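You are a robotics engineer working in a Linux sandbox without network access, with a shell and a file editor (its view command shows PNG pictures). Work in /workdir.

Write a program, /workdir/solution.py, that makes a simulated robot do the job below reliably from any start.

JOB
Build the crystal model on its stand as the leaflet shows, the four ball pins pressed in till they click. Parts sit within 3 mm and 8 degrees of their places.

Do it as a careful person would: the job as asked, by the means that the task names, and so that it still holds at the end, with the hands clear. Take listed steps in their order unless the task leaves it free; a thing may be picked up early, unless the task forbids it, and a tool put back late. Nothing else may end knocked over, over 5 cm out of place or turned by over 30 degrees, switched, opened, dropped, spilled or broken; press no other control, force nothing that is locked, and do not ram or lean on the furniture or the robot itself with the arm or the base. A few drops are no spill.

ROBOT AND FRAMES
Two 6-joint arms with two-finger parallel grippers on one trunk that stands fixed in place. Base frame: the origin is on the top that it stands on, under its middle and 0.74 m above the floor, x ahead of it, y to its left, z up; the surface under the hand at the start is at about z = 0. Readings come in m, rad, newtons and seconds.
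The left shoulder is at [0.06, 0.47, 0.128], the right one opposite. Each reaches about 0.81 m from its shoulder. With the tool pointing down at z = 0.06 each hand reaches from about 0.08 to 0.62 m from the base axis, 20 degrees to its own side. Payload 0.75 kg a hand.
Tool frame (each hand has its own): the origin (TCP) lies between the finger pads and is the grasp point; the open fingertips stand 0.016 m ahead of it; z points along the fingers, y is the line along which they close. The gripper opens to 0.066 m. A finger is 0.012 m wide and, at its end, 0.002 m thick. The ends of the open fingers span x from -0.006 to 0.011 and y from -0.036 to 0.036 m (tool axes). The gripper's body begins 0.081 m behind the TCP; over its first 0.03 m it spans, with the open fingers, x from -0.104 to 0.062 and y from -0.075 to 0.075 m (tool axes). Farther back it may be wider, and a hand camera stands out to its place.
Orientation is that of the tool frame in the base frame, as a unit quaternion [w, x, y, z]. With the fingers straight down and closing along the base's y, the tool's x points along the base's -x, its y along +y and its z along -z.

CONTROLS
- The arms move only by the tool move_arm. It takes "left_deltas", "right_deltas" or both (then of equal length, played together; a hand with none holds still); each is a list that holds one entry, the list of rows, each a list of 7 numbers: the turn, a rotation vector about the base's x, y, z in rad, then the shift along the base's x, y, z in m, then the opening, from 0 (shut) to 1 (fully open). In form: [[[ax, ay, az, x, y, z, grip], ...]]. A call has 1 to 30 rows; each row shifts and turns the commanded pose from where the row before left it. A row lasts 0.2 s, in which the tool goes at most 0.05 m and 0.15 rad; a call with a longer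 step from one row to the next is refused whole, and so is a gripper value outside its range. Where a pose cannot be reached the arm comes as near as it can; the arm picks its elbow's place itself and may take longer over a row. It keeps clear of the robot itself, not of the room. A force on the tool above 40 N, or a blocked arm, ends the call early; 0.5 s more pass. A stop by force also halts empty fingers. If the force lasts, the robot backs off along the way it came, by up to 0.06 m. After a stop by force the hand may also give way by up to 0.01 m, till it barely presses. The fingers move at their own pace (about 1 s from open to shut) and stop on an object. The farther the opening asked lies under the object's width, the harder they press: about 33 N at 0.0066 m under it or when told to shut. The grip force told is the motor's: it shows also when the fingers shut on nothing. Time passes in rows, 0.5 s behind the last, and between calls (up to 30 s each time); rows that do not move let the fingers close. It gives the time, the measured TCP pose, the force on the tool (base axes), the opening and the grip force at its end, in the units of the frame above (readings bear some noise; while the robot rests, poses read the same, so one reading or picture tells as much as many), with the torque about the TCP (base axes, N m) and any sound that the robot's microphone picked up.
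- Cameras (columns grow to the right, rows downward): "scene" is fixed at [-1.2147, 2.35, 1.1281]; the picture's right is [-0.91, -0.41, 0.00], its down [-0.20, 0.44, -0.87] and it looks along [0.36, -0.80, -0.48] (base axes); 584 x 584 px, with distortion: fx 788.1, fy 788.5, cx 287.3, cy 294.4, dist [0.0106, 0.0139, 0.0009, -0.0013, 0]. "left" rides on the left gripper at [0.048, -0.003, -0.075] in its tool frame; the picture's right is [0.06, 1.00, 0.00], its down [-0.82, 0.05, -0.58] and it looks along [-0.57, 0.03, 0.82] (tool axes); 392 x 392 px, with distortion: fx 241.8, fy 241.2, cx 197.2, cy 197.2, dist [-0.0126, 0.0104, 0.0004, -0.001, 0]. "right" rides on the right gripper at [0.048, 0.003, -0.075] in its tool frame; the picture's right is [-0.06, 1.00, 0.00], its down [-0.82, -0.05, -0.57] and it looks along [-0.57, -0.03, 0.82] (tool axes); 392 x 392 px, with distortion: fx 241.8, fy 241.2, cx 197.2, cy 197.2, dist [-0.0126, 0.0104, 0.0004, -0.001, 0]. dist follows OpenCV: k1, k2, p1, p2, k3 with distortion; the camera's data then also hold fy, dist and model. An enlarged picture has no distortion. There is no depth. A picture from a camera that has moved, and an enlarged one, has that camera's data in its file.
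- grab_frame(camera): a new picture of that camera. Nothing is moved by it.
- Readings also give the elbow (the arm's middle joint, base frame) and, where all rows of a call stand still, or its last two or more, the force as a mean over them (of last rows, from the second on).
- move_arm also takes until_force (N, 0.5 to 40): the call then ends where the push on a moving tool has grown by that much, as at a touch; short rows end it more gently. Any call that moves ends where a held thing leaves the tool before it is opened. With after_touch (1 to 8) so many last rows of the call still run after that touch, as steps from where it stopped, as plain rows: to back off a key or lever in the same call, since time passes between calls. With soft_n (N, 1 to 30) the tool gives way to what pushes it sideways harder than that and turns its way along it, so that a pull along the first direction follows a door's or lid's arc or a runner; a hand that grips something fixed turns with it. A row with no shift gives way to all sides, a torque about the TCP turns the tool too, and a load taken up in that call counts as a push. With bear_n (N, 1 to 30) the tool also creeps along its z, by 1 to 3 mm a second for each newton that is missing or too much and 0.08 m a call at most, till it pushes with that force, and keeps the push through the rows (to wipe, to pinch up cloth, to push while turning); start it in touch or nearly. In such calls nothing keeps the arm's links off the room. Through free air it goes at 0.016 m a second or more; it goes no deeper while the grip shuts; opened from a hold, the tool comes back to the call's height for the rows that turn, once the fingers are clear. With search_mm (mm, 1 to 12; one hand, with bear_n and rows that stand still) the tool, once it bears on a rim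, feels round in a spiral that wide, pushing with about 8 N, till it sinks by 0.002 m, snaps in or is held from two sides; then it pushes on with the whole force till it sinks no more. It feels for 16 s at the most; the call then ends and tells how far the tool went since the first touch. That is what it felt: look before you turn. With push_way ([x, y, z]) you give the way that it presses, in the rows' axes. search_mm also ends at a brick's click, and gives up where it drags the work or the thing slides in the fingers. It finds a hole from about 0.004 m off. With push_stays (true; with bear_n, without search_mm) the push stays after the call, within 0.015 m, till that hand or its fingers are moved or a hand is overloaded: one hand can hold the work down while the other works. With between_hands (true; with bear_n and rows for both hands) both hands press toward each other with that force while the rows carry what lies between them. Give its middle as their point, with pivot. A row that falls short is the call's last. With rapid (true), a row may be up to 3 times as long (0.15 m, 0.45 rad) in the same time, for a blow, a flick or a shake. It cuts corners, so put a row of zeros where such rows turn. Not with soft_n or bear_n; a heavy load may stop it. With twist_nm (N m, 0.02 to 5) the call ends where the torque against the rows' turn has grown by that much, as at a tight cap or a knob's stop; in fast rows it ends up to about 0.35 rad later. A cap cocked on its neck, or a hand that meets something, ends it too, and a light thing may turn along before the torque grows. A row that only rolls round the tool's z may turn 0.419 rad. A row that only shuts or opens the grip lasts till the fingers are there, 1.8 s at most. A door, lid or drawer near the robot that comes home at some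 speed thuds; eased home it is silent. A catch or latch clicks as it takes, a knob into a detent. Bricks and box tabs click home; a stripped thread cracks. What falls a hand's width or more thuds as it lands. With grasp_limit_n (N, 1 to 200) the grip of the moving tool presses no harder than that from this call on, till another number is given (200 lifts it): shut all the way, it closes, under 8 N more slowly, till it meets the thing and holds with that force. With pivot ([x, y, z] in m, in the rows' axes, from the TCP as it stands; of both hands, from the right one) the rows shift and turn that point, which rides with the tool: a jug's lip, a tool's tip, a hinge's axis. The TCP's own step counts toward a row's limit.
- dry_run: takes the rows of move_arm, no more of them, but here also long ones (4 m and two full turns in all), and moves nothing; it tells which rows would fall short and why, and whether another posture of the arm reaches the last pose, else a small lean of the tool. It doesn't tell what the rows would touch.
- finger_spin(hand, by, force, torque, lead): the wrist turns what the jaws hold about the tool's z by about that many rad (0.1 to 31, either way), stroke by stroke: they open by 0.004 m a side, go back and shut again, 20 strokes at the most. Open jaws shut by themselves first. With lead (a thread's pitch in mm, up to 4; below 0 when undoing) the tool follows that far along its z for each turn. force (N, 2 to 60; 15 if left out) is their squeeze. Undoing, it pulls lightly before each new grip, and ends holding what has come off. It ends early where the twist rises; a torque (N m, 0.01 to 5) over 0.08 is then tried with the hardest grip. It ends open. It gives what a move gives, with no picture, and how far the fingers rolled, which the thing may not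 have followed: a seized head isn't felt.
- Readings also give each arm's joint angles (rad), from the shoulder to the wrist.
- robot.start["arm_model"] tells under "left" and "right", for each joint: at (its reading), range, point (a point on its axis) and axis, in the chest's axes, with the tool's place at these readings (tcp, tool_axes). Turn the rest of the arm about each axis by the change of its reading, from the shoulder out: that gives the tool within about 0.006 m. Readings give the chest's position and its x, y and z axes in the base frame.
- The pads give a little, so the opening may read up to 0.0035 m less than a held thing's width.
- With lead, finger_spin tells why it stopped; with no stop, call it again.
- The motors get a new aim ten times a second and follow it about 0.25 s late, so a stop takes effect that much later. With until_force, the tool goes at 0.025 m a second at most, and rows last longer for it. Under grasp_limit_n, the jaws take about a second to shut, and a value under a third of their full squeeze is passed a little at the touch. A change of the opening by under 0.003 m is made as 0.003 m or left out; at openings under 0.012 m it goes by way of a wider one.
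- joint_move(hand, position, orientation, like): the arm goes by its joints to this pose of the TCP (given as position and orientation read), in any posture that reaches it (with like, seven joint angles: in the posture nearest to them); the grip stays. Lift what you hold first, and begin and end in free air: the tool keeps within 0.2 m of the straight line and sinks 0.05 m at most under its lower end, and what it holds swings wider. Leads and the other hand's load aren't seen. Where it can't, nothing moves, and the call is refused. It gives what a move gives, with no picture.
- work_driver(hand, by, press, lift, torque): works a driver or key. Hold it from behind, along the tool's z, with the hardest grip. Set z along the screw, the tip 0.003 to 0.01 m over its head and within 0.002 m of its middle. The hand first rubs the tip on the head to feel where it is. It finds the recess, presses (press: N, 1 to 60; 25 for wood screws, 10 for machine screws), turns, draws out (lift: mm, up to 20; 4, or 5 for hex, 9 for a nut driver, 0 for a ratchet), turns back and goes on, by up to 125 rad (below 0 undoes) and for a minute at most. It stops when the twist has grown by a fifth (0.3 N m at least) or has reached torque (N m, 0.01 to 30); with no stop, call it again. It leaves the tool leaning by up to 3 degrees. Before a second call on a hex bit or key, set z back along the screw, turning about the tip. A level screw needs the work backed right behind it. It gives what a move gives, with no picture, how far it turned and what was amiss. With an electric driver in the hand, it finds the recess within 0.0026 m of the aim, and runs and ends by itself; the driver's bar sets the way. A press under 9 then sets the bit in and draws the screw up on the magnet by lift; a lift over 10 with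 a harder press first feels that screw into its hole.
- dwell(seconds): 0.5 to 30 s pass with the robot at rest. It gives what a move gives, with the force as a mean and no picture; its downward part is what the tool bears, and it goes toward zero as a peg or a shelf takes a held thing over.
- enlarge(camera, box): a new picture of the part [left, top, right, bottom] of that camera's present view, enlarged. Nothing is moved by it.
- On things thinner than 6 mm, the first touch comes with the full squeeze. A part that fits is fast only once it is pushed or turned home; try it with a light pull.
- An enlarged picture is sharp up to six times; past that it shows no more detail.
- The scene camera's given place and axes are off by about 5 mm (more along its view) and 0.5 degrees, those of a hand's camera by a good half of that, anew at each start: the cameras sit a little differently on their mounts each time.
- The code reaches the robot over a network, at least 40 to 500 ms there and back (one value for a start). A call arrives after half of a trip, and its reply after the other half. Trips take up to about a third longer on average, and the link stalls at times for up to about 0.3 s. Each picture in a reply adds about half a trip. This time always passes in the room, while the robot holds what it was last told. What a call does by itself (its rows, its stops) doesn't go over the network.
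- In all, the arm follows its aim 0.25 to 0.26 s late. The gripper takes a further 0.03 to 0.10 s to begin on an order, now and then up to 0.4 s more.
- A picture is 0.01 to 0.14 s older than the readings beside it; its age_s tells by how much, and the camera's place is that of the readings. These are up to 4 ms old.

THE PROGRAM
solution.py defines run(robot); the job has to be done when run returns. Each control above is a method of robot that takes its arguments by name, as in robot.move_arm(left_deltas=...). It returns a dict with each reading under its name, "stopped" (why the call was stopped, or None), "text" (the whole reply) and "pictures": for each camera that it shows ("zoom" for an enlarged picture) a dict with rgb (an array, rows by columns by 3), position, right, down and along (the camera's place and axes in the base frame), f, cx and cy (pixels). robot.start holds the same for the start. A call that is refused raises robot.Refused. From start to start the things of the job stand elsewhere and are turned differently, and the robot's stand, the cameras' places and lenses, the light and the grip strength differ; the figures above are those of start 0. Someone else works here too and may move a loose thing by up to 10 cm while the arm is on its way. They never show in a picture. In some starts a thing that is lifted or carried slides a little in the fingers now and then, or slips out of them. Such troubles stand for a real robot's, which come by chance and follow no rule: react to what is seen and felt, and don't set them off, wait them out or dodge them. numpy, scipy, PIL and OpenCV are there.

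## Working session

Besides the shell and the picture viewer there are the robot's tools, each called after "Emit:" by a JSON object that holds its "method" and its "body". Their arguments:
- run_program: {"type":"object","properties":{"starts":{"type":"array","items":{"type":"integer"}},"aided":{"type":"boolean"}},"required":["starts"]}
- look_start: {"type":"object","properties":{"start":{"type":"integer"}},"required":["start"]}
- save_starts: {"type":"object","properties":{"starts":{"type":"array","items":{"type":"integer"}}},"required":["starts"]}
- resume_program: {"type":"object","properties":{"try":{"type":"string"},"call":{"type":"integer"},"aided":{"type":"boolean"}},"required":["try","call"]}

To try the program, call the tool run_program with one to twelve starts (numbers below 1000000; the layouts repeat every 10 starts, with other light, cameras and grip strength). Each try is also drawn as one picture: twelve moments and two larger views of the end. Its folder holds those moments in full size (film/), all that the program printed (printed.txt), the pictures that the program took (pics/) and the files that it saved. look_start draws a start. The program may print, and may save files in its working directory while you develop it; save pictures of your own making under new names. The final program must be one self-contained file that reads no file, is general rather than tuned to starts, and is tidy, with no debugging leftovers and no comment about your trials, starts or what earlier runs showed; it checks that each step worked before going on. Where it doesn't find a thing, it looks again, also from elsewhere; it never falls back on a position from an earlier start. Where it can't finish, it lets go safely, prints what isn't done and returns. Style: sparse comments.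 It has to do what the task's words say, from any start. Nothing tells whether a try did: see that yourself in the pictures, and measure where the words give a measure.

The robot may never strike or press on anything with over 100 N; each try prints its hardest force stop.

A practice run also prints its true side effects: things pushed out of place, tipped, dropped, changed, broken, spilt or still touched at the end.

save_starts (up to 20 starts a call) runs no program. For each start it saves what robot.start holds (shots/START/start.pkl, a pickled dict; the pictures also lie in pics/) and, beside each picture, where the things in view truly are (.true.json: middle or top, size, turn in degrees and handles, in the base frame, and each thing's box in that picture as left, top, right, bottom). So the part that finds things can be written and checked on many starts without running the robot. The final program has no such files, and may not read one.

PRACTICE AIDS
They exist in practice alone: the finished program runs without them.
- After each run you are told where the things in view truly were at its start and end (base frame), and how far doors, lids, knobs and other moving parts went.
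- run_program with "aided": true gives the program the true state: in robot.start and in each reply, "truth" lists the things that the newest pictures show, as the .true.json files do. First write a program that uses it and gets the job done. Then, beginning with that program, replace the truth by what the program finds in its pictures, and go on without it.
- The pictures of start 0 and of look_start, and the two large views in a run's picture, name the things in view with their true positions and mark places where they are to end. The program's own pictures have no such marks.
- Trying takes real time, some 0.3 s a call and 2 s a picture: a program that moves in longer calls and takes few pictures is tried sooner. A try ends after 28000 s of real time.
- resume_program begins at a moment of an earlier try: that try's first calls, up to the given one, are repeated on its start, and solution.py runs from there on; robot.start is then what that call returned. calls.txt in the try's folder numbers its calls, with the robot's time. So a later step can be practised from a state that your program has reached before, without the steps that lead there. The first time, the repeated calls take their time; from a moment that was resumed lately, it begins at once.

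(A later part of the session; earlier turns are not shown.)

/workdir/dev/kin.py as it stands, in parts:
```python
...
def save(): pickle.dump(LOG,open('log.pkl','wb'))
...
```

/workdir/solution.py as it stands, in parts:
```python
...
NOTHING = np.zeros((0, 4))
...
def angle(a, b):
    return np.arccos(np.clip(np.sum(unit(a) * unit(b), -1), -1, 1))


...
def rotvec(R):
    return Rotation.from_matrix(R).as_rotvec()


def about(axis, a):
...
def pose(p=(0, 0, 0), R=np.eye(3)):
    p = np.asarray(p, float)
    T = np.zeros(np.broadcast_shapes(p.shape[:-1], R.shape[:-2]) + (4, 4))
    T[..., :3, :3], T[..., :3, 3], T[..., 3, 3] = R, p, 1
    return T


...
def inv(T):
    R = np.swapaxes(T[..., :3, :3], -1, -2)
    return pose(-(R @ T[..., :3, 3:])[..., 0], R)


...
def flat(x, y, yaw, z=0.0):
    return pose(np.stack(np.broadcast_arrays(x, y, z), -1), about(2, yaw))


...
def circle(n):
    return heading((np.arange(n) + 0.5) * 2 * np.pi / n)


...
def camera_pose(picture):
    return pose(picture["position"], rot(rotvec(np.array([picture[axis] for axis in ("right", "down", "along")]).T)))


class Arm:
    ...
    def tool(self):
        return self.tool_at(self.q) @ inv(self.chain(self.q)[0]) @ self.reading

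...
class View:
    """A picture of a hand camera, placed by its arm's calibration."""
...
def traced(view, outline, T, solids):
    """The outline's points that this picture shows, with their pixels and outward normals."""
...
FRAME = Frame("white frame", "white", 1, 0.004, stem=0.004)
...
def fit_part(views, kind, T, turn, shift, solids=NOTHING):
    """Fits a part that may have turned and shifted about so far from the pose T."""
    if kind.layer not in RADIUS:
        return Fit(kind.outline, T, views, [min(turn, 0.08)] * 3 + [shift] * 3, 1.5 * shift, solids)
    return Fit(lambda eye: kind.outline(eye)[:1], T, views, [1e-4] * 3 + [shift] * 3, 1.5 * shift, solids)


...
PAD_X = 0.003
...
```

View /tmp/f133b.png

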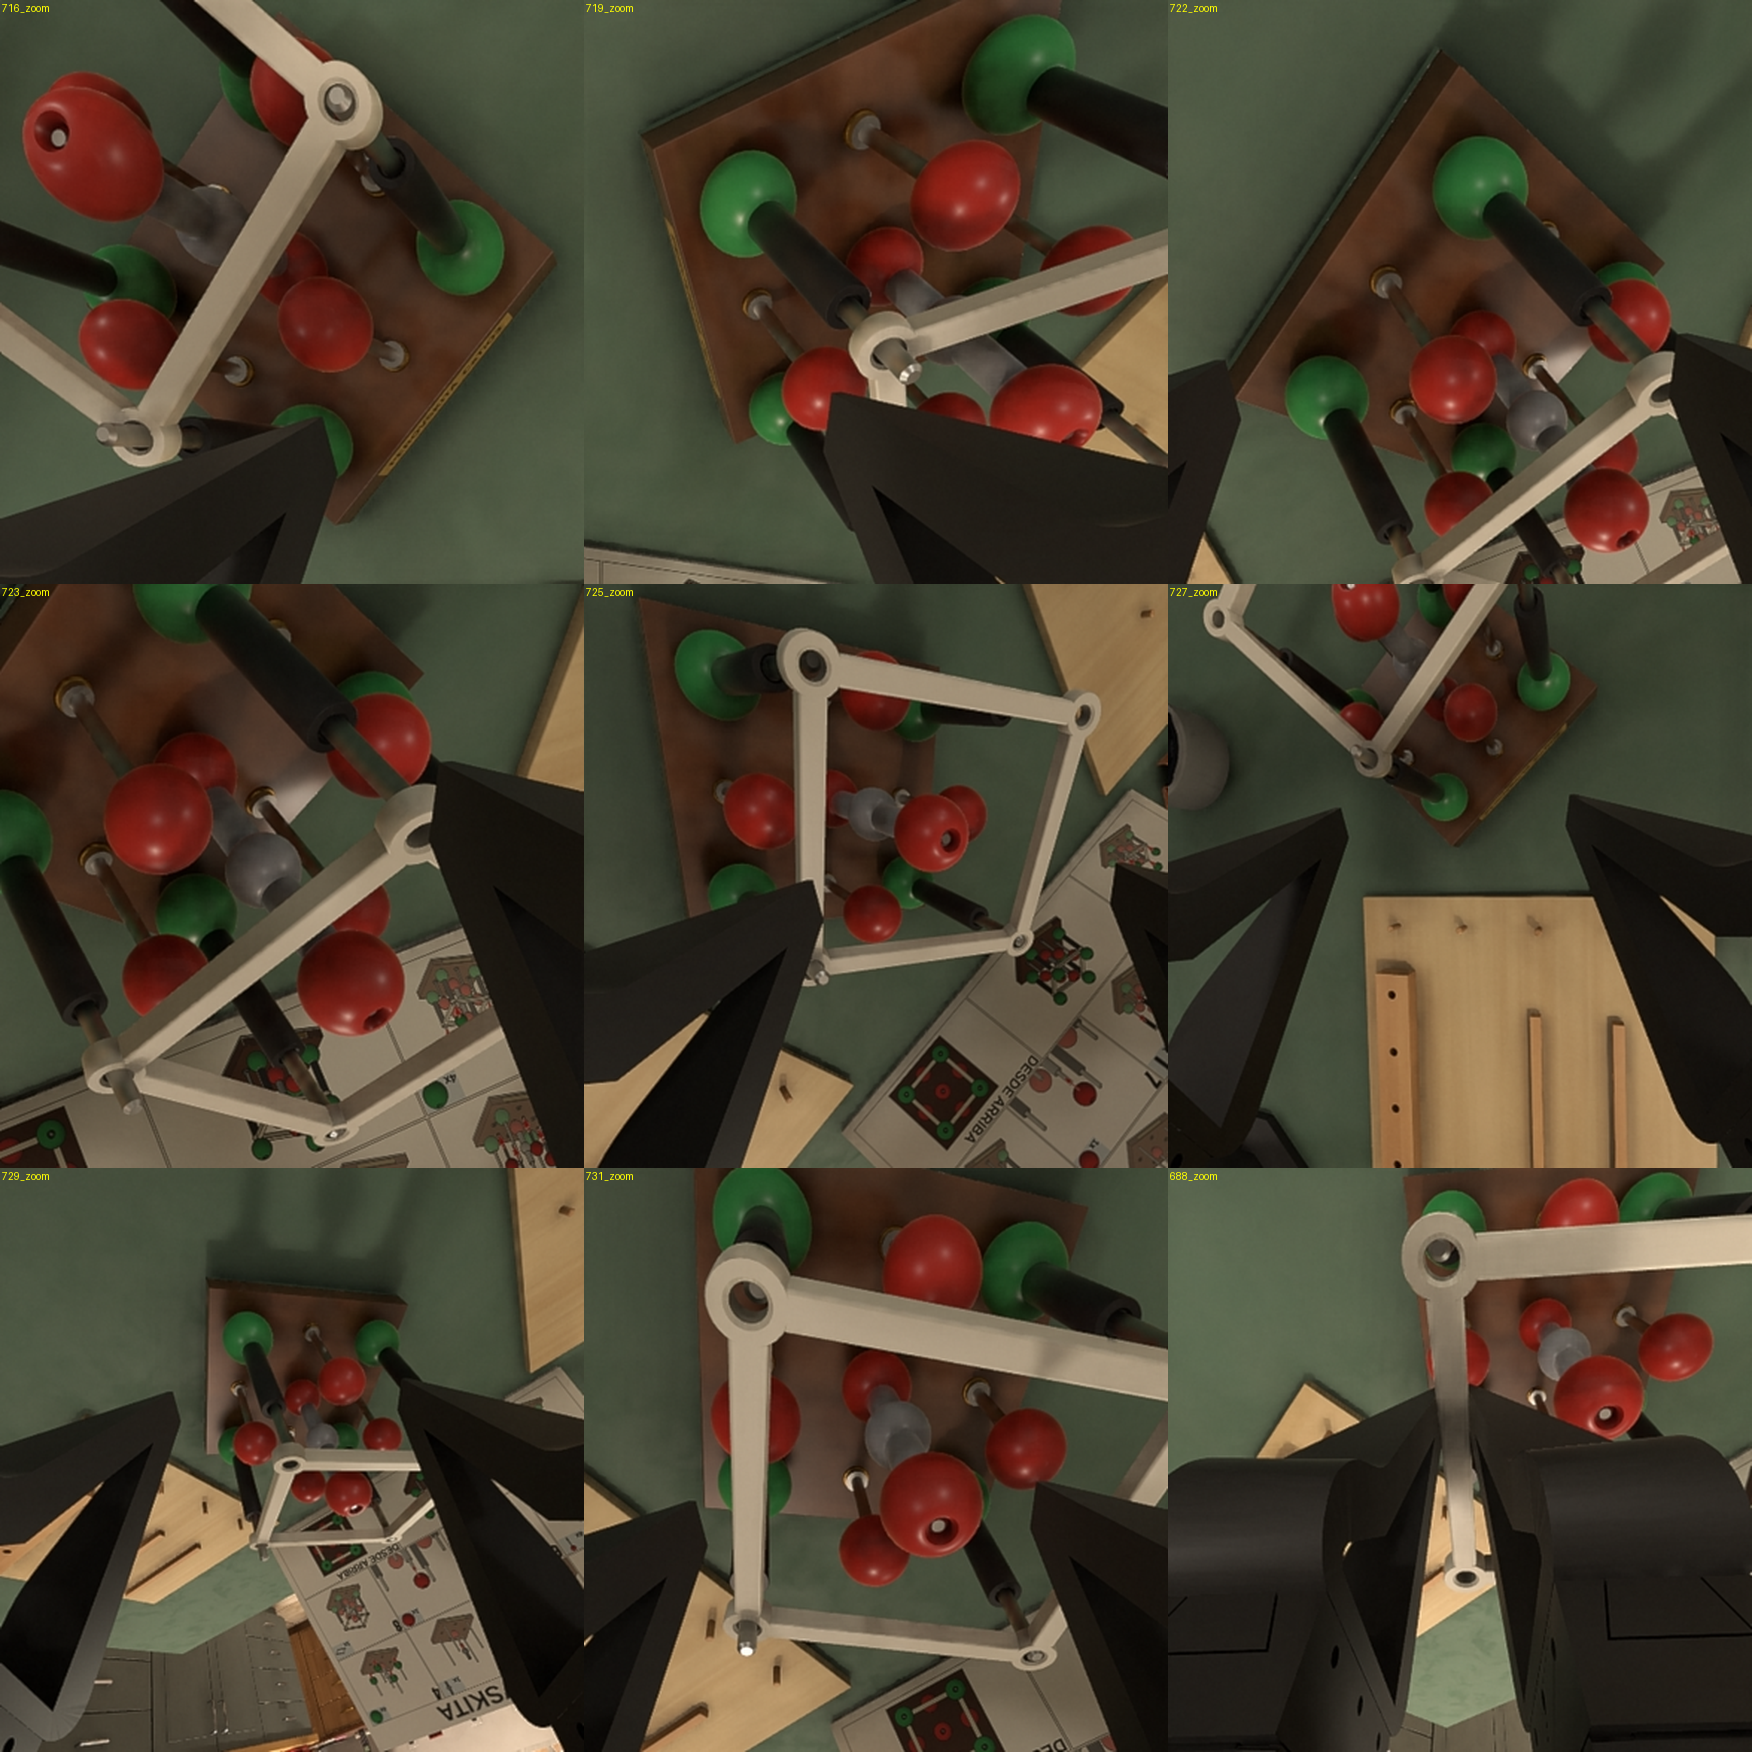

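```bash
cd /workdir && mkdir -p keep133 && cp runs/027_start133/pics/{000_*,6[78]*,69*,7[0-9][0-9]_*} keep133/ && cat keep133/694_zoom.json; echo; cat keep133/000_right.json; echo; cat > dev/t_frame133.py <<'EOF'
import sys, json; sys.path.insert(0,'/workdir')
from solution import *
from PIL import Image
np.set_printoptions(precision=1, suppress=True, linewidth=200)
def load(f):
    j=json.load(open(f+'.json')); j['rgb']=np.array(Image.open(f+'.png').convert('RGB')); return j
class Fake:
    def __init__(s, pic, gap): s.q, s.gap, s.cast, s.cam = None, gap, (0,0), camera_pose(pic)
    def camera_at(s,q,r): return r
    def tool_at(s,q): return s.cam @ inv(MOUNT)
MOUNT=camera_pose(dict(position=[0.048,0.003,-0.075],right=[-0.06,1,0],down=[-0.82,-0.05,-0.57],along=[-0.57,-0.03,0.82]))
def view_of(n,gap=0.007):
    p=load(f'keep133/{n}_zoom'); return View(Fake(p,gap),p)
def draw(v,Ts):
    im=cv2.resize(v.rgb,None,fx=2,fy=2,interpolation=cv2.INTER_CUBIC)
    for T,c in zip(Ts,((255,255,0),(0,255,255),(255,0,255))):
        for layer,X,uv,nrm in traced(v,FRAME.outline,T,NOTHING):
            for u in uv: cv2.circle(im,tuple(int(a) for a in u*2+0.5),2,c,-1)
    return im
if __name__=='__main__':
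    v=view_of(687); tool=v.arm.tool_at(0)
    best=max((fit_part([v],FRAME,flat(0.303+dx,0.012+dy,np.radians(46),z),0.06,0.004) for dx in np.linspace(-.015,.015,7) for dy in np.linspace(-.015,.015,7) for z in (0.165,0.172,0.18,0.187)),key=lambda f:f.support)
    for _ in range(3): best=fit_part([v],FRAME,best.T,0.06,0.003)
    hold=inv(tool)@best.T; print('hold',best.support,hold[:3,3]*1000,np.degrees(rotvec(best.T[:3,:3])))
    grip=pose([PAD_X,0,0.006]); ims=[]
    for n in (685,687,688,694,701,708,710):
        v=view_of(n); tool=v.arm.tool_at(0); print(n, v.rgb.shape); out=[]
        for turn in np.linspace(-0.45,0.45,11):
            g=tool@grip@pose(R=about(1,turn))@inv(grip)@hold
            f=fit_part([v],FRAME,fit_part([v],FRAME,g,0.06,0.003).T,0.015,0.001)
            D=inv(grip)@inv(tool)@f.T@inv(hold)@grip
            print('   guess %5.1f support %.2f'%(np.degrees(turn),f.support),f.points,'turn',np.degrees(rotvec(D[:3,:3])),'shift',D[:3,3]*1000,'tilt %.1f'%np.degrees(angle(f.T[:3,2],best.T[:3,2])))
            out.append(f)
        if n in (687,694,701,710): ims.append(draw(v,[tool@hold,max(out,key=lambda f:f.support).T]))
    Image.fromarray(np.vstack([np.hstack(ims[:2]),np.hstack(ims[2:])])).save('/tmp/fit133.png')
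EOF
python dev/t_frame133.py
```

```text
{"position": [0.2254, 0.0209, 0.2369], "right": [0.7552, 0.6555, 0.0089], "down": [0.5283, -0.6167, 0.5836], "along": [0.3881, -0.436, -0.812], "f": 310.5, "cx": 140.9, "cy": 255.2, "age_s": 0.037}
{"position": [0.2662, -0.1634, 0.2992], "right": [0.0554, 0.9984, -0.0075], "down": [0.8209, -0.0413, 0.5696], "along": [0.5684, -0.0378, -0.8219], "f": 241.8, "cx": 197.2, "cy": 197.2, "fy": 241.2, "dist": [-0.0126, 0.0104, 0.0004, -0.001, 0], "model": "radial", "age_s": 0.045}
hold 0.7540983606557377 [-9.6 48.5 11.1] [-0.9  1.  43.8]
685 (392, 392, 3)
   guess -25.8 support 0.55 49 turn [  0.2 -22.4  -0.6] shift [ 3.  -0.1 -3.4] tilt 24.6
   guess -20.6 support 0.58 50 turn [  1.9 -19.1  -0.5] shift [ 2.5  0.1 -5.5] tilt 21.5
   guess -15.5 support 0.59 49 turn [  1.2 -15.5  -0.3] shift [ 1.7  0.1 -5.4] tilt 17.8
   guess -10.3 support 0.52 56 turn [-0.9 -6.6 -0.5] shift [ 0.2  0.  -2.7] tilt 8.8
   guess  -5.2 support 0.53 59 turn [-1.  -4.7 -0.1] shift [ 0.4  0.2 -3.4] tilt 6.9
   guess  -0.0 support 0.69 59 turn [ 0.1 -0.2 -0.1] shift [-0.  -0.1  0.2] tilt 2.5
   guess   5.2 support 0.52 61 turn [-1.1  3.1  0.1] shift [-0.3 -0.4  5.2] tilt 0.9
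   guess  10.3 support 0.56 63 turn [0.2 3.6 0.3] shift [-0.3 -0.5  5.1] tilt 1.7
   guess  15.5 support 0.31 61 turn [-2.1 14.  -0.2] shift [-0.4  0.2  4. ] tilt 11.8
   guess  20.6 support 0.22 58 turn [ 1.  20.1  0.5] shift [ 0.6  1.1 -0.5] tilt 18.0
   guess  25.8 support 0.25 61 turn [ 0.5 24.7  0.5] shift [1.4 1.2 1.5] tilt 22.6
687 (392, 392, 3)
   guess -25.8 support 0.73 51 turn [  3.6 -22.8  -0.8] shift [ 3.5  0.4 -6.7] tilt 23.1
   guess -20.6 support 0.73 51 turn [  2.8 -19.   -0.6] shift [ 2.5  0.3 -6.4] tilt 19.2
   guess -15.5 support 0.60 53 turn [ -0.3 -14.4   0. ] shift [ 1.5 -0.3 -2.9] tilt 14.3
   guess -10.3 support 0.53 55 turn [-0.2 -7.2 -0.1] shift [ 0.4  0.  -3.8] tilt 7.2
   guess  -5.2 support 0.57 61 turn [-0.3 -1.3 -0. ] shift [ 0.2  0.1 -1.6] tilt 1.3
   guess  -0.0 support 0.75 61 turn [0.5 0.1 0. ] shift [-0.  -0.  -0.1] tilt 0.5
   guess   5.2 support 0.64 61 turn [-2.3  3.1 -0.1] shift [-0.4 -0.3  5.2] tilt 3.8
   guess  10.3 support 0.67 63 turn [1.2 3.8 0.3] shift [-0.3 -0.4  4.7] tilt 4.0
   guess  15.5 support 0.43 63 turn [-0.8 11.  -0. ] shift [-0.5 -0.   3.6] tilt 11.0
   guess  20.6 support 0.33 60 turn [-0.7 17.8 -0.2] shift [-0.1  0.6  2.8] tilt 17.8
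   guess  25.8 support 0.25 60 turn [-0.3 23.5 -0.3] shift [0.7 0.9 2.3] tilt 23.5
688 (392, 392, 3)
   guess -25.8 support 0.63 63 turn [  3.9 -23.1  -0.8] shift [ 3.7  0.4 -6.8] tilt 23.4
   guess -20.6 support 0.61 62 turn [  2.9 -18.7  -0.6] shift [ 2.5  0.3 -6.4] tilt 19.0
   guess -15.5 support 0.62 61 turn [ -0.2 -13.8  -0. ] shift [ 1.4 -0.3 -3.4] tilt 13.8
   guess -10.3 support 0.63 62 turn [ 0.3 -8.9 -0.2] shift [ 0.6  0.1 -4.9] tilt 8.9
   guess  -5.2 support 0.58 60 turn [ 0.5 -1.4  0.1] shift [ 0.3  0.1 -2.2] tilt 1.5
   guess  -0.0 support 0.69 61 turn [1.  0.4 0.1] shift [-0.   0.  -0.3] tilt 1.0
   guess   5.2 support 0.63 63 turn [-2.   3.3 -0.1] shift [-0.3 -0.3  5.1] tilt 3.9
   guess  10.3 support 0.66 62 turn [2.2 4.1 0.3] shift [-0.3 -0.3  4.1] tilt 4.7
   guess  15.5 support 0.41 61 turn [-0.9 12.  -0.1] shift [-0.5  0.1  2.9] tilt 12.0
   guess  20.6 support 0.38 61 turn [-0.7 18.6 -0.2] shift [0.  0.8 2.6] tilt 18.6
   guess  25.8 support 0.31 62 turn [-1.5 24.5 -0.7] shift [0.9 1.5 1.5] tilt 24.6
694 (392, 392, 3)
   guess -25.8 support 0.19 52 turn [  1.2 -26.   -0.3] shift [-1.1  0.1 -2. ] tilt 26.1
   guess -20.6 support 0.77 57 turn [  3.3 -19.2  -0.7] shift [ 3.7  0.3 -1.1] tilt 19.5
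   guess -15.5 support 0.67 55 turn [  1.5 -13.8  -0.4] shift [ 2.4  0.1 -0.7] tilt 13.9
   guess -10.3 support 0.67 57 turn [ -0.2 -10.4  -0.3] shift [ 1.8  0.1 -0.5] tilt 10.5
   guess  -5.2 support 0.63 62 turn [-1.3 -6.7 -0.3] shift [1.4 0.1 0.1] tilt 7.0
   guess  -0.0 support 0.76 62 turn [-0.5 -0.2  0. ] shift [ 1.1 -0.   4.5] tilt 0.8
   guess   5.2 support 0.77 61 turn [0.8 0.2 0.1] shift [1.1 0.  4.1] tilt 0.6
   guess  10.3 support 0.47 62 turn [-1.   8.  -0.2] shift [0.4 0.1 4.3] tilt 8.0
   guess  15.5 support 0.35 60 turn [ 0.4 11.6 -0.2] shift [0.4 0.7 1.8] tilt 11.5
   guess  20.6 support 0.29 62 turn [-1.1 17.2 -0.3] shift [0.8 1.1 3.1] tilt 17.2
   guess  25.8 support 0.19 62 turn [ 0.5 23.8 -0.3] shift [1.6 1.4 0.7] tilt 23.7
701 (392, 392, 3)
   guess -25.8 support 0.16 69 turn [ -0.4 -25.   -2.3] shift [-1.3  0.7 -0.6] tilt 7.1
   guess -20.6 support 0.47 64 turn [  1.7 -18.1  -0.5] shift [ 3.3  0.3 -0.2] tilt 2.1
   guess -15.5 support 0.62 64 turn [  2.  -13.8  -0.5] shift [2.3 0.3 2.1] tilt 5.7
   guess -10.3 support 0.66 65 turn [ 0.  -9.8 -0.2] shift [1.7 0.1 4. ] tilt 10.2
   guess  -5.2 support 0.75 64 turn [-1.1 -7.6 -0.2] shift [1.4 0.1 4.3] tilt 12.5
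   guess  -0.0 support 0.64 61 turn [ 2.3 -3.4  0.2] shift [1.5 0.1 3.1] tilt 16.0
   guess   5.2 support 0.48 60 turn [-1.   1.3  0.1] shift [0.9 0.1 4.6] tilt 21.1
   guess  10.3 support 0.44 62 turn [-2.4  7.8 -0.2] shift [0.4 0.2 6.1] tilt 27.8
   guess  15.5 support 0.27 62 turn [-1.7 13.9 -0.4] shift [0.4 1.  3.5] tilt 33.6
   guess  20.6 support 0.21 62 turn [-0.2 19.5 -0.3] shift [0.9 1.4 1.5] tilt 39.0
   guess  25.8 support 0.19 62 turn [ 0.6 24.  -0.2] shift [1.6 1.5 0.7] tilt 43.4
708 (392, 392, 3)
   guess -25.8 support 0.14 57 turn [  0.7 -25.1  -0.5] shift [ 0.3  0.2 -1.2] tilt 9.6
   guess -20.6 support 0.48 63 turn [  1.7 -18.9  -0.6] shift [ 3.5  0.3 -0.5] tilt 5.4
   guess -15.5 support 0.64 66 turn [  0.9 -11.9  -0.4] shift [2. 0. 4.] tilt 8.4
   guess -10.3 support 0.72 64 turn [-1.  -9.5 -0.3] shift [ 1.7 -0.   4.2] tilt 11.3
   guess  -5.2 support 0.71 66 turn [-1.3 -7.9 -0.3] shift [1.5 0.  4.4] tilt 12.8
   guess  -0.0 support 0.61 62 turn [ 2.3 -3.4 -0. ] shift [1.5 0.2 2.3] tilt 15.0
   guess   5.2 support 0.43 61 turn [-1.1  2.  -0.2] shift [0.8 0.1 4.4] tilt 21.2
   guess  10.3 support 0.42 62 turn [-2.   7.5 -0.3] shift [0.4 0.2 6.1] tilt 26.7
   guess  15.5 support 0.26 61 turn [-1.3 14.3 -0.6] shift [0.4 1.2 3. ] tilt 33.0
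   guess  20.6 support 0.25 61 turn [ 1.2 19.6 -0.3] shift [0.9 1.3 0.5] tilt 37.6
   guess  25.8 support 0.20 61 turn [ 1.8 23.9 -0.1] shift [1.6 1.5 0.4] tilt 41.8
710 (392, 392, 3)
   guess -25.8 support 0.14 56 turn [  0.7 -25.8  -1.2] shift [-2.1  0.2 -1.3] tilt 10.2
   guess -20.6 support 0.47 64 turn [  1.4 -18.7  -0.9] shift [ 3.4  0.2 -0.4] tilt 6.1
   guess -15.5 support 0.57 63 turn [  1.6 -14.6  -1. ] shift [2.5 0.3 1.3] tilt 6.8
   guess -10.3 support 0.66 65 turn [  0.1 -10.3  -0.8] shift [1.8 0.1 3.6] tilt 10.7
   guess  -5.2 support 0.75 67 turn [-1.2 -8.1 -0.6] shift [ 1.5 -0.   4.5] tilt 13.2
   guess  -0.0 support 0.73 66 turn [-1.  -7.8 -0.6] shift [1.5 0.  4.3] tilt 13.3
   guess   5.2 support 0.43 60 turn [-0.9  2.6 -0.6] shift [0.7 0.2 3.6] tilt 22.2
   guess  10.3 support 0.34 62 turn [-2.6  7.9 -0.7] shift [0.4 0.4 5.2] tilt 27.7
   guess  15.5 support 0.28 61 turn [-1.3 13.7 -1. ] shift [0.4 1.2 3. ] tilt 32.8
   guess  20.6 support 0.22 63 turn [ 0.5 18.7 -0.9] shift [0.7 1.3 1.5] tilt 37.3
   guess  25.8 support 0.19 58 turn [ 0.1 24.7  1. ] shift [1.7 0.9 0.4] tilt 43.4
```

View /tmp/fit133.png

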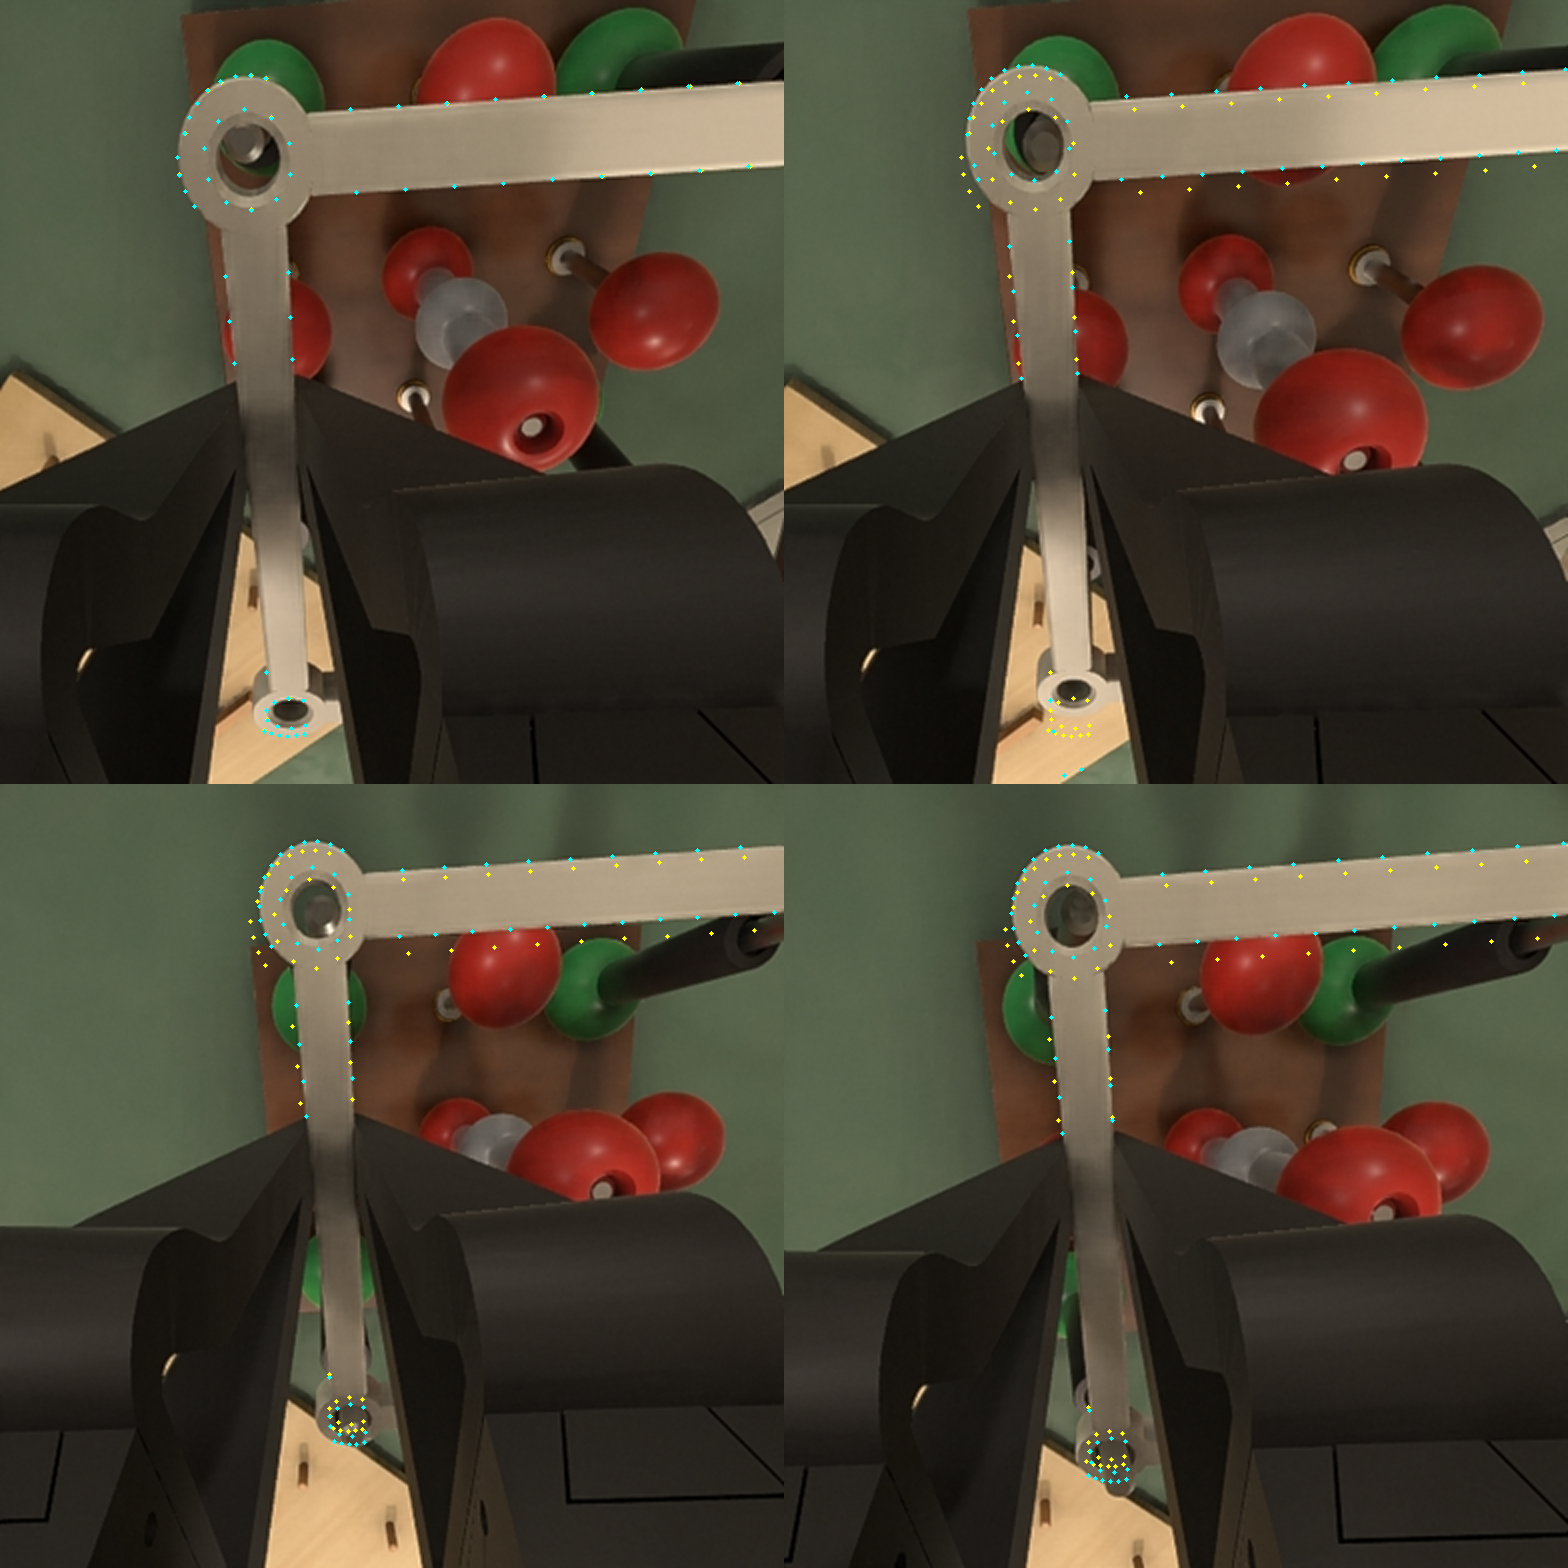

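```bash
cd /workdir && grep -n "#D" src/*.py | cut -c1-230; for f in runs/0{17,18,20,21,23}_start*/notes.txt; do echo $f; grep -i "hold.*frame\|held.*frame" $f | cut -c1-170 | head -9; done 2>/dev/null | head -150
```

```text
src/b_arm.py:207:                note("touched", calm, self.force)  #D
src/b_arm.py:230:            note("push", force, self.force, (self.chain(self.q + self.bend(self.q))[0] - T)[:3, 3] * 1000)  #D
src/e_find.py:170:        note("held fit", fit.support, fit.points, np.array([f.support for f in fits]))  #D
src/e_find.py:178:    note("held axis", fit.support, score)  #D
src/f_bench.py:207:            note('red ball', centre, score)  #D
src/h_build.py:143:        note("stand", fit.support, fit.points, fit.hits, offset(fit.T, guess) * 1000)  #D
src/h_build.py:160:        note("align", (one - other) * 1000)  #D
src/h_build.py:173:        note("stock", {k.name: self.bench.missing(k) for k in KINDS if self.bench.missing(k)})  #D
src/h_build.py:215:            note("inspect", part.kind.name, fit.T[:3, 3] * 1000, fit.T[:3, 2], fit.support, keep=("inspect", part.kind, fit.T, views))  #D
src/h_build.py:228:                note("shaft", axis, score)  #D
src/h_build.py:235:            note("bore", axis, score, sight)  #D
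src/h_build.py:278:            note("refused grasp", path[1], foot_room(arm, path, plan.grasp.gap) * 1000)  #D
src/h_build.py:289:        note("last look", fit.support, offset(fit.T, part.T) * 1000, keep=("last", kind, fit.T, [view]))  #D
src/h_build.py:299:        note("gripped", arm.gap * 1000, offset(arm.tool(), tool) * 1000, arm.force)  #D
src/h_build.py:317:            note("hold", clear, offset(inv(arm.tool()) @ found, inv(arm.tool()) @ T) * 1000, keep=("hold", kind, found, [view]))  #D
src/h_build.py:355:        note("put down", plan.T[:3, 3], offset(arm.tool() @ arm.hold, plan.T) * 1000, arm.force)  #D
src/h_build.py:387:        note("down", plan.fall, offset(arm.tool() @ arm.hold, T) * 1000, arm.force)  #D
src/h_build.py:399:        note("hover stand", fit.support, fit.points, fit.hits, offset(fit.T, self.bench.stand) * 1000, keep=("stand", None, fit.T, [view]))  #D
src/h_build.py:424:            note("entered", (miss - entry * UP) * 1000, arm.force)  #D
src/h_build.py:445:            note("seated", fit.support, fit.points, offset(fit.T, T) * 1000, keep=("seated", kind, fit.T, views))  #D
src/h_build.py:460:        note("pin top", fit.support, offset(fit.T, part.T)[3:] * 1000, keep=("top", PIN, fit.T, views))  #D
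src/h_build.py:510:        note("plan", plan.arm.side, plan.cost, plan.grasp.cost, "lean", np.degrees(angle(plan.grasp.tool[:3, 2], -UP)), plan.grasp.hold[:3, 2], plan.grasp.hold[:3, 3] * 1000, plan.grasp.gap, plan.T[:3, 3], plan.
src/h_build.py:529:                note("====", kind.name, len(seats))  #D
src/h_build.py:533:                    note("HALT", halt)  #D
runs/017_start70/notes.txt
runs/017_start71/notes.txt
runs/017_start72/notes.txt
runs/017_start73/notes.txt
runs/017_start74/notes.txt
runs/017_start75/notes.txt
runs/017_start76/notes.txt
runs/017_start77/notes.txt
runs/017_start79/notes.txt
runs/018_start80/notes.txt
runs/018_start81/notes.txt
runs/018_start82/notes.txt
runs/018_start83/notes.txt
runs/018_start84/notes.txt
runs/018_start85/notes.txt
runs/018_start86/notes.txt
runs/018_start87/notes.txt
runs/018_start88/notes.txt
runs/018_start89/notes.txt
runs/020_start100/notes.txt
runs/020_start101/notes.txt
runs/020_start102/notes.txt
runs/020_start103/notes.txt
runs/020_start104/notes.txt
runs/020_start105/notes.txt
runs/020_start106/notes.txt
runs/020_start107/notes.txt
runs/020_start108/notes.txt
runs/020_start109/notes.txt
runs/021_start*/notes.txt
runs/023_start115/notes.txt
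runs/023_start118/notes.txt
```

```bash
cd /workdir && sed -n '/^LAYERS/,/^}/p' solution.py; sed -n '/^def ring/,/^class Fit/p' solution.py; sed -n '/^def edge_steps/,/^$/p' solution.py; sed -n '/^def route/,/^class Builder/p' solution.py
```

```text
LAYERS = {
    "any": lambda green, warm, light: np.dstack([0.6 * green, 0.3 * warm, 0.6 * light]),
    "green": lambda green, warm, light: green - 0.5 * np.maximum(warm, 0),
    "red": lambda green, warm, light: -green,
    "warm": lambda green, warm, light: warm,
    "light": lambda green, warm, light: light,
    "dark": lambda green, warm, light: -light,
    "wood": lambda green, warm, light: 0.5 * warm - green,
    "brass": lambda green, warm, light: green + 0.3 * warm + 0.3 * light,
    "grey": lambda green, warm, light: -np.hypot(green, 0.4 * np.maximum(warm, 0)).clip(0, 0.3),
    "white": lambda green, warm, light: 0.25 * light - np.hypot(green, 0.4 * np.maximum(warm, 0)).clip(0, 0.3),
}
def ring(layer, centre, radius, n=20, keep=None):
    out = circle(n) if keep is None else circle(n)[keep(circle(n))]
    return layer, centre + radius * out, np.cross(UP, out), out


def line(layer, a, b, out, n=16):
    return layer, np.linspace(a, b, n), np.tile(unit(np.subtract(b, a)), (n, 1)), np.tile(out, (n, 1))


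def slab(layer, eye, a, b, z):
    """The top edges of a board, but for those whose side faces the eye squarely."""
    half, lines = np.array([a, b, 0]), []
    for out in heading(np.arange(4) * np.pi / 2):
        middle, along = out * half + z * UP, 0.95 * np.cross(UP, out) * half
        if out @ unit(eye - middle) < 0.15:
            lines.append(line(layer, middle - along, middle + along, out, 24))
    return lines


def flanks(layer, eye, radius, z0, z1, n=16):
    bearing, wide = np.arctan2(eye[1], eye[0]), np.arccos(min(radius / (norm(eye[:2]) + 1e-9), 1))
    sides = heading(bearing + np.array([-wide, wide])) if wide > 0.3 else []
    return [line(layer, radius * out + z0 * UP, radius * out + z1 * UP, out, n) for out in sides]


def ends(layer, eye, radius, half):
    """The arcs of a cylinder's two ends that belong to its silhouette."""
    return [ring(layer, s * half * UP, radius, 28, keep=lambda out: (out @ eye > radius) != (s * eye[2] > half))
            for s in (-1, 1)]


def limb(layer, eye, radius, clear=1.0, n=64):
    tip = radius / norm(eye)
    out = (circle(n) * np.sqrt(max(1 - tip * tip, 0)) + tip * UP) @ swing(UP, eye).T
    out = out[np.abs(out[:, 2]) <= clear]
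    return layer, radius * out, np.cross(unit(eye), out), out


def toward(eye, axis):
    """Orientations with these z axes whose x axes are turned to the eye."""
    side = unit(np.cross(axis, eye) + [0, 1e-9, 0])
    return np.stack([np.cross(side, axis), side, axis], -1)


def turned(lines, R):
    return [(line[0], *(values @ R.T for values in line[1:])) for line in lines]


def shown(line, eye, spheres):
    """The stretch of a line that is neither before nor behind these spheres."""
    ray, to = unit(line[1] - eye), spheres[:, :3] - eye
    keep = np.all(norm(to) ** 2 - (ray @ to.T) ** 2 > spheres[:, 3] ** 2, 1)
    return (line[0], *(values[keep] for values in line[1:]))


def traced(view, outline, T, solids):
    """The outline's points that this picture shows, with their pixels and outward normals."""
    for layer, X, tangent, out in outline(apply(inv(T), view.eye)):
        uv, along, outward = (view.project(apply(T, X + 1e-4 * d)) for d in (0, tangent, out))
        normal = unit(along - uv)[:, ::-1] * [1, -1]
        normal *= np.sign(np.sum(normal * (outward - uv), 1))[:, None]
        X = apply(T, X)
        keep = view.sees(uv) & ~hidden(view.eye, X, solids)
        if keep.any():
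            yield layer, X[keep], uv[keep], normal[keep]


def hidden(eye, X, solids):
    if solids is None or not len(solids) or not len(X):
        return np.zeros(len(X), bool)
    ray, to = unit(X - eye), solids[:, :3] - eye
    depth = ray @ to.T
    return np.any((norm(to) ** 2 - depth ** 2 < solids[:, 3] ** 2) & (depth > 0)
                  & (depth < norm(X - eye)[:, None] - 0.004), 1)


class Fit:
def edge_steps(view, name, uv, normal, reach):
    """How far along each normal the layer falls off most steeply, and by how much."""
    s = np.arange(-np.ceil(reach) - 5.5, np.ceil(reach) + 5.6, 0.5)
    profile = sample(view.layer(name), uv[:, None] + s[:, None] * normal[:, None])
    fall = profile[:, :-6] - profile[:, 6:]
    fall = norm(fall) if name == "any" else fall
    shading = np.minimum(fall[:, :-14], fall[:, 14:]).clip(0)
    fall, s = fall[:, 7:-7] - shading, s[10:-10]
    k = np.argmax(fall * np.exp(-0.5 * (s / reach) ** 2), 1)
    step, fall, window = s[k], fall[np.arange(len(k)), k], np.arange(-2.5, 2.6, 0.5)
    for _ in range(2):
        line = uv[:, None] + (step[:, None] + window)[..., None] * normal[:, None]
        colours = sample(view.rgb, line).astype(float)
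        rise = np.sum(np.diff(colours, axis=1) * (colours[:, -1:] - colours[:, :1]), -1).clip(0) ** 2 + 1e-6
        step = step + rise @ (window[1:] - 0.25) / rise.sum(1)
    return step, fall * view.sees(line[:, 0]) * view.sees(line[:, -1])

def route(bench, arm, goal):
    """Joint readings that lead to the goal well clear of everything: up, across and down."""
    solids, gap, rng = bench.solids(), max(arm.gap, arm.grip * FULL_GAP), np.random.default_rng(0)

    def raised(q, level, drawn_in=0.0):
        T, rise = arm.tool_at(q), level - lowest(hand_spheres(arm, q, gap, True))
        if rise < 0.004 and not drawn_in:
            return q
        ways = UP + np.outer(slant(arm, T) - np.array([0, 0.3, 0.6, 1, 1.5]), outward(arm, T))
        options = arm.joints_for(shifted(T, max(rise, 0) * ways - drawn_in * outward(arm, T)))[0]
        return options[np.argmax(options[:, 2] > Q_LOW[2])].clip(Q_LOW, Q_HIGH)

    def spare_room(path):
        spheres = hand_spheres(arm, between([arm.q, *path], 30), gap, True)
        room = clearance(spheres, solids)
        run = np.r_[0, np.cumsum(norm(np.diff(spheres[..., :3], axis=0)).max(1))]
        needed = np.minimum(np.minimum(room[0] + 0.08 * run, room[-1] + 0.08 * (run[-1] - run)) - 0.004, 0.018)
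        return (room - needed).min(), room.min() - min(room[0] - 0.002, room[-1] - 0.002, 0.005)

    def candidates():
        if np.abs(goal - arm.q).max() < 0.25:
            yield [goal]
        for drawn_in, level in product((0, 0.06, 0.12), (CRUISE, CRUISE + 0.025, CRUISE + 0.06)):
            detour = [raised(q, level, drawn_in) for q in (arm.q, goal) if drawn_in and q[1] > -0.3]
            yield [raised(arm.q, level), *detour, raised(goal, level), goal]
        for _ in range(150):
            ends = [raised(q, rng.uniform(0.08, 0.24)) for q in (arm.q, goal)]
            knots = np.array([ends[0], raised(np.mean(ends, 0), rng.uniform(0.18, 0.26)), ends[1]])
            yield [*(knots + rng.normal(size=(3, 6)) * rng.uniform(0, 0.2, (3, 1))).clip(Q_LOW, Q_HIGH), goal]

    rated = []
    for path in candidates():
        spare, least = spare_room(path)
        if spare > 0:
            return path
        rated += [(spare, path)] * bool(least > 0)
    if not rated:
        raise Halt("there is no clear way")
    return max(rated, key=lambda entry: entry[0])[1]


# ---------------------------------------------------------------- the job

# Bearing, reach and height of the hand, then extra wrist pitch, side swing and roll.
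SURVEY = [(-0.45, 0.3, 0.26, 0, 0, 1.4), (-0.1, 0.36, 0.26, 0, 0.2, 1.5), (0.25, 0.3, 0.24, 0.2, -0.1, 1.6),
          (0.55, 0.38, 0.28, -0.15, 0.1, 1.4), (0.85, 0.3, 0.25, 0, 0, 1.7), (1.2, 0.3, 0.26, 0.1, -0.2, 1.4),
          (1.2, 0.24, 0.24, 0.25, 0, 0.4), (0.6, 0.22, 0.26, 0.3, 0, -0.3), (1.2, 0.32, 0.27, 0, 0, -1.4),
          (0.9, 0.4, 0.25, -0.1, 0.2, -1.6), (0.55, 0.3, 0.24, 0, -0.2, -1.4), (0.2, 0.38, 0.27, 0.1, 0, -1.7),
          (-0.2, 0.3, 0.24, -0.2, 0.1, -1.5)]
PARKED = (0, 0.3, 0.28, 0, 0, 0)
RAISED = np.array([0, -0.12, 0, 0, 0, 0])
# Wrist joints for the close looks at the stand.
STAND_WRISTS = [(0.6, 1.3, -2.2), (-0.5, 1.0, -2.6), (0, 1.7, -0.4), (0.6, 1.1, 2.6), (-0.6, 1.3, 2.2)]


def posture(arm, bearing, reach, z, pitch, side, roll):
    R = about(2, arm.sign * bearing)
    T = pose(arm.shoulder * [1, 1, 0] + R @ [reach, 0, z], R @ np.diag([-1.0, 1, -1]))
    return arm.joints_for(T)[0] + [0, 0, 0, side, pitch, roll]


def unseen_side(views, X):
    """A low direction from X that shows what these pictures do not, on the arm's side if that will do."""
    sides = circle(24)
    known = np.max([np.abs(sides @ unit(view.eye - X)) for view in views], 0)
    return sides[np.argmin(known + 0.05 * sides @ unit(X - views[0].arm.shoulder))] + 0.5 * UP


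class Builder:
```

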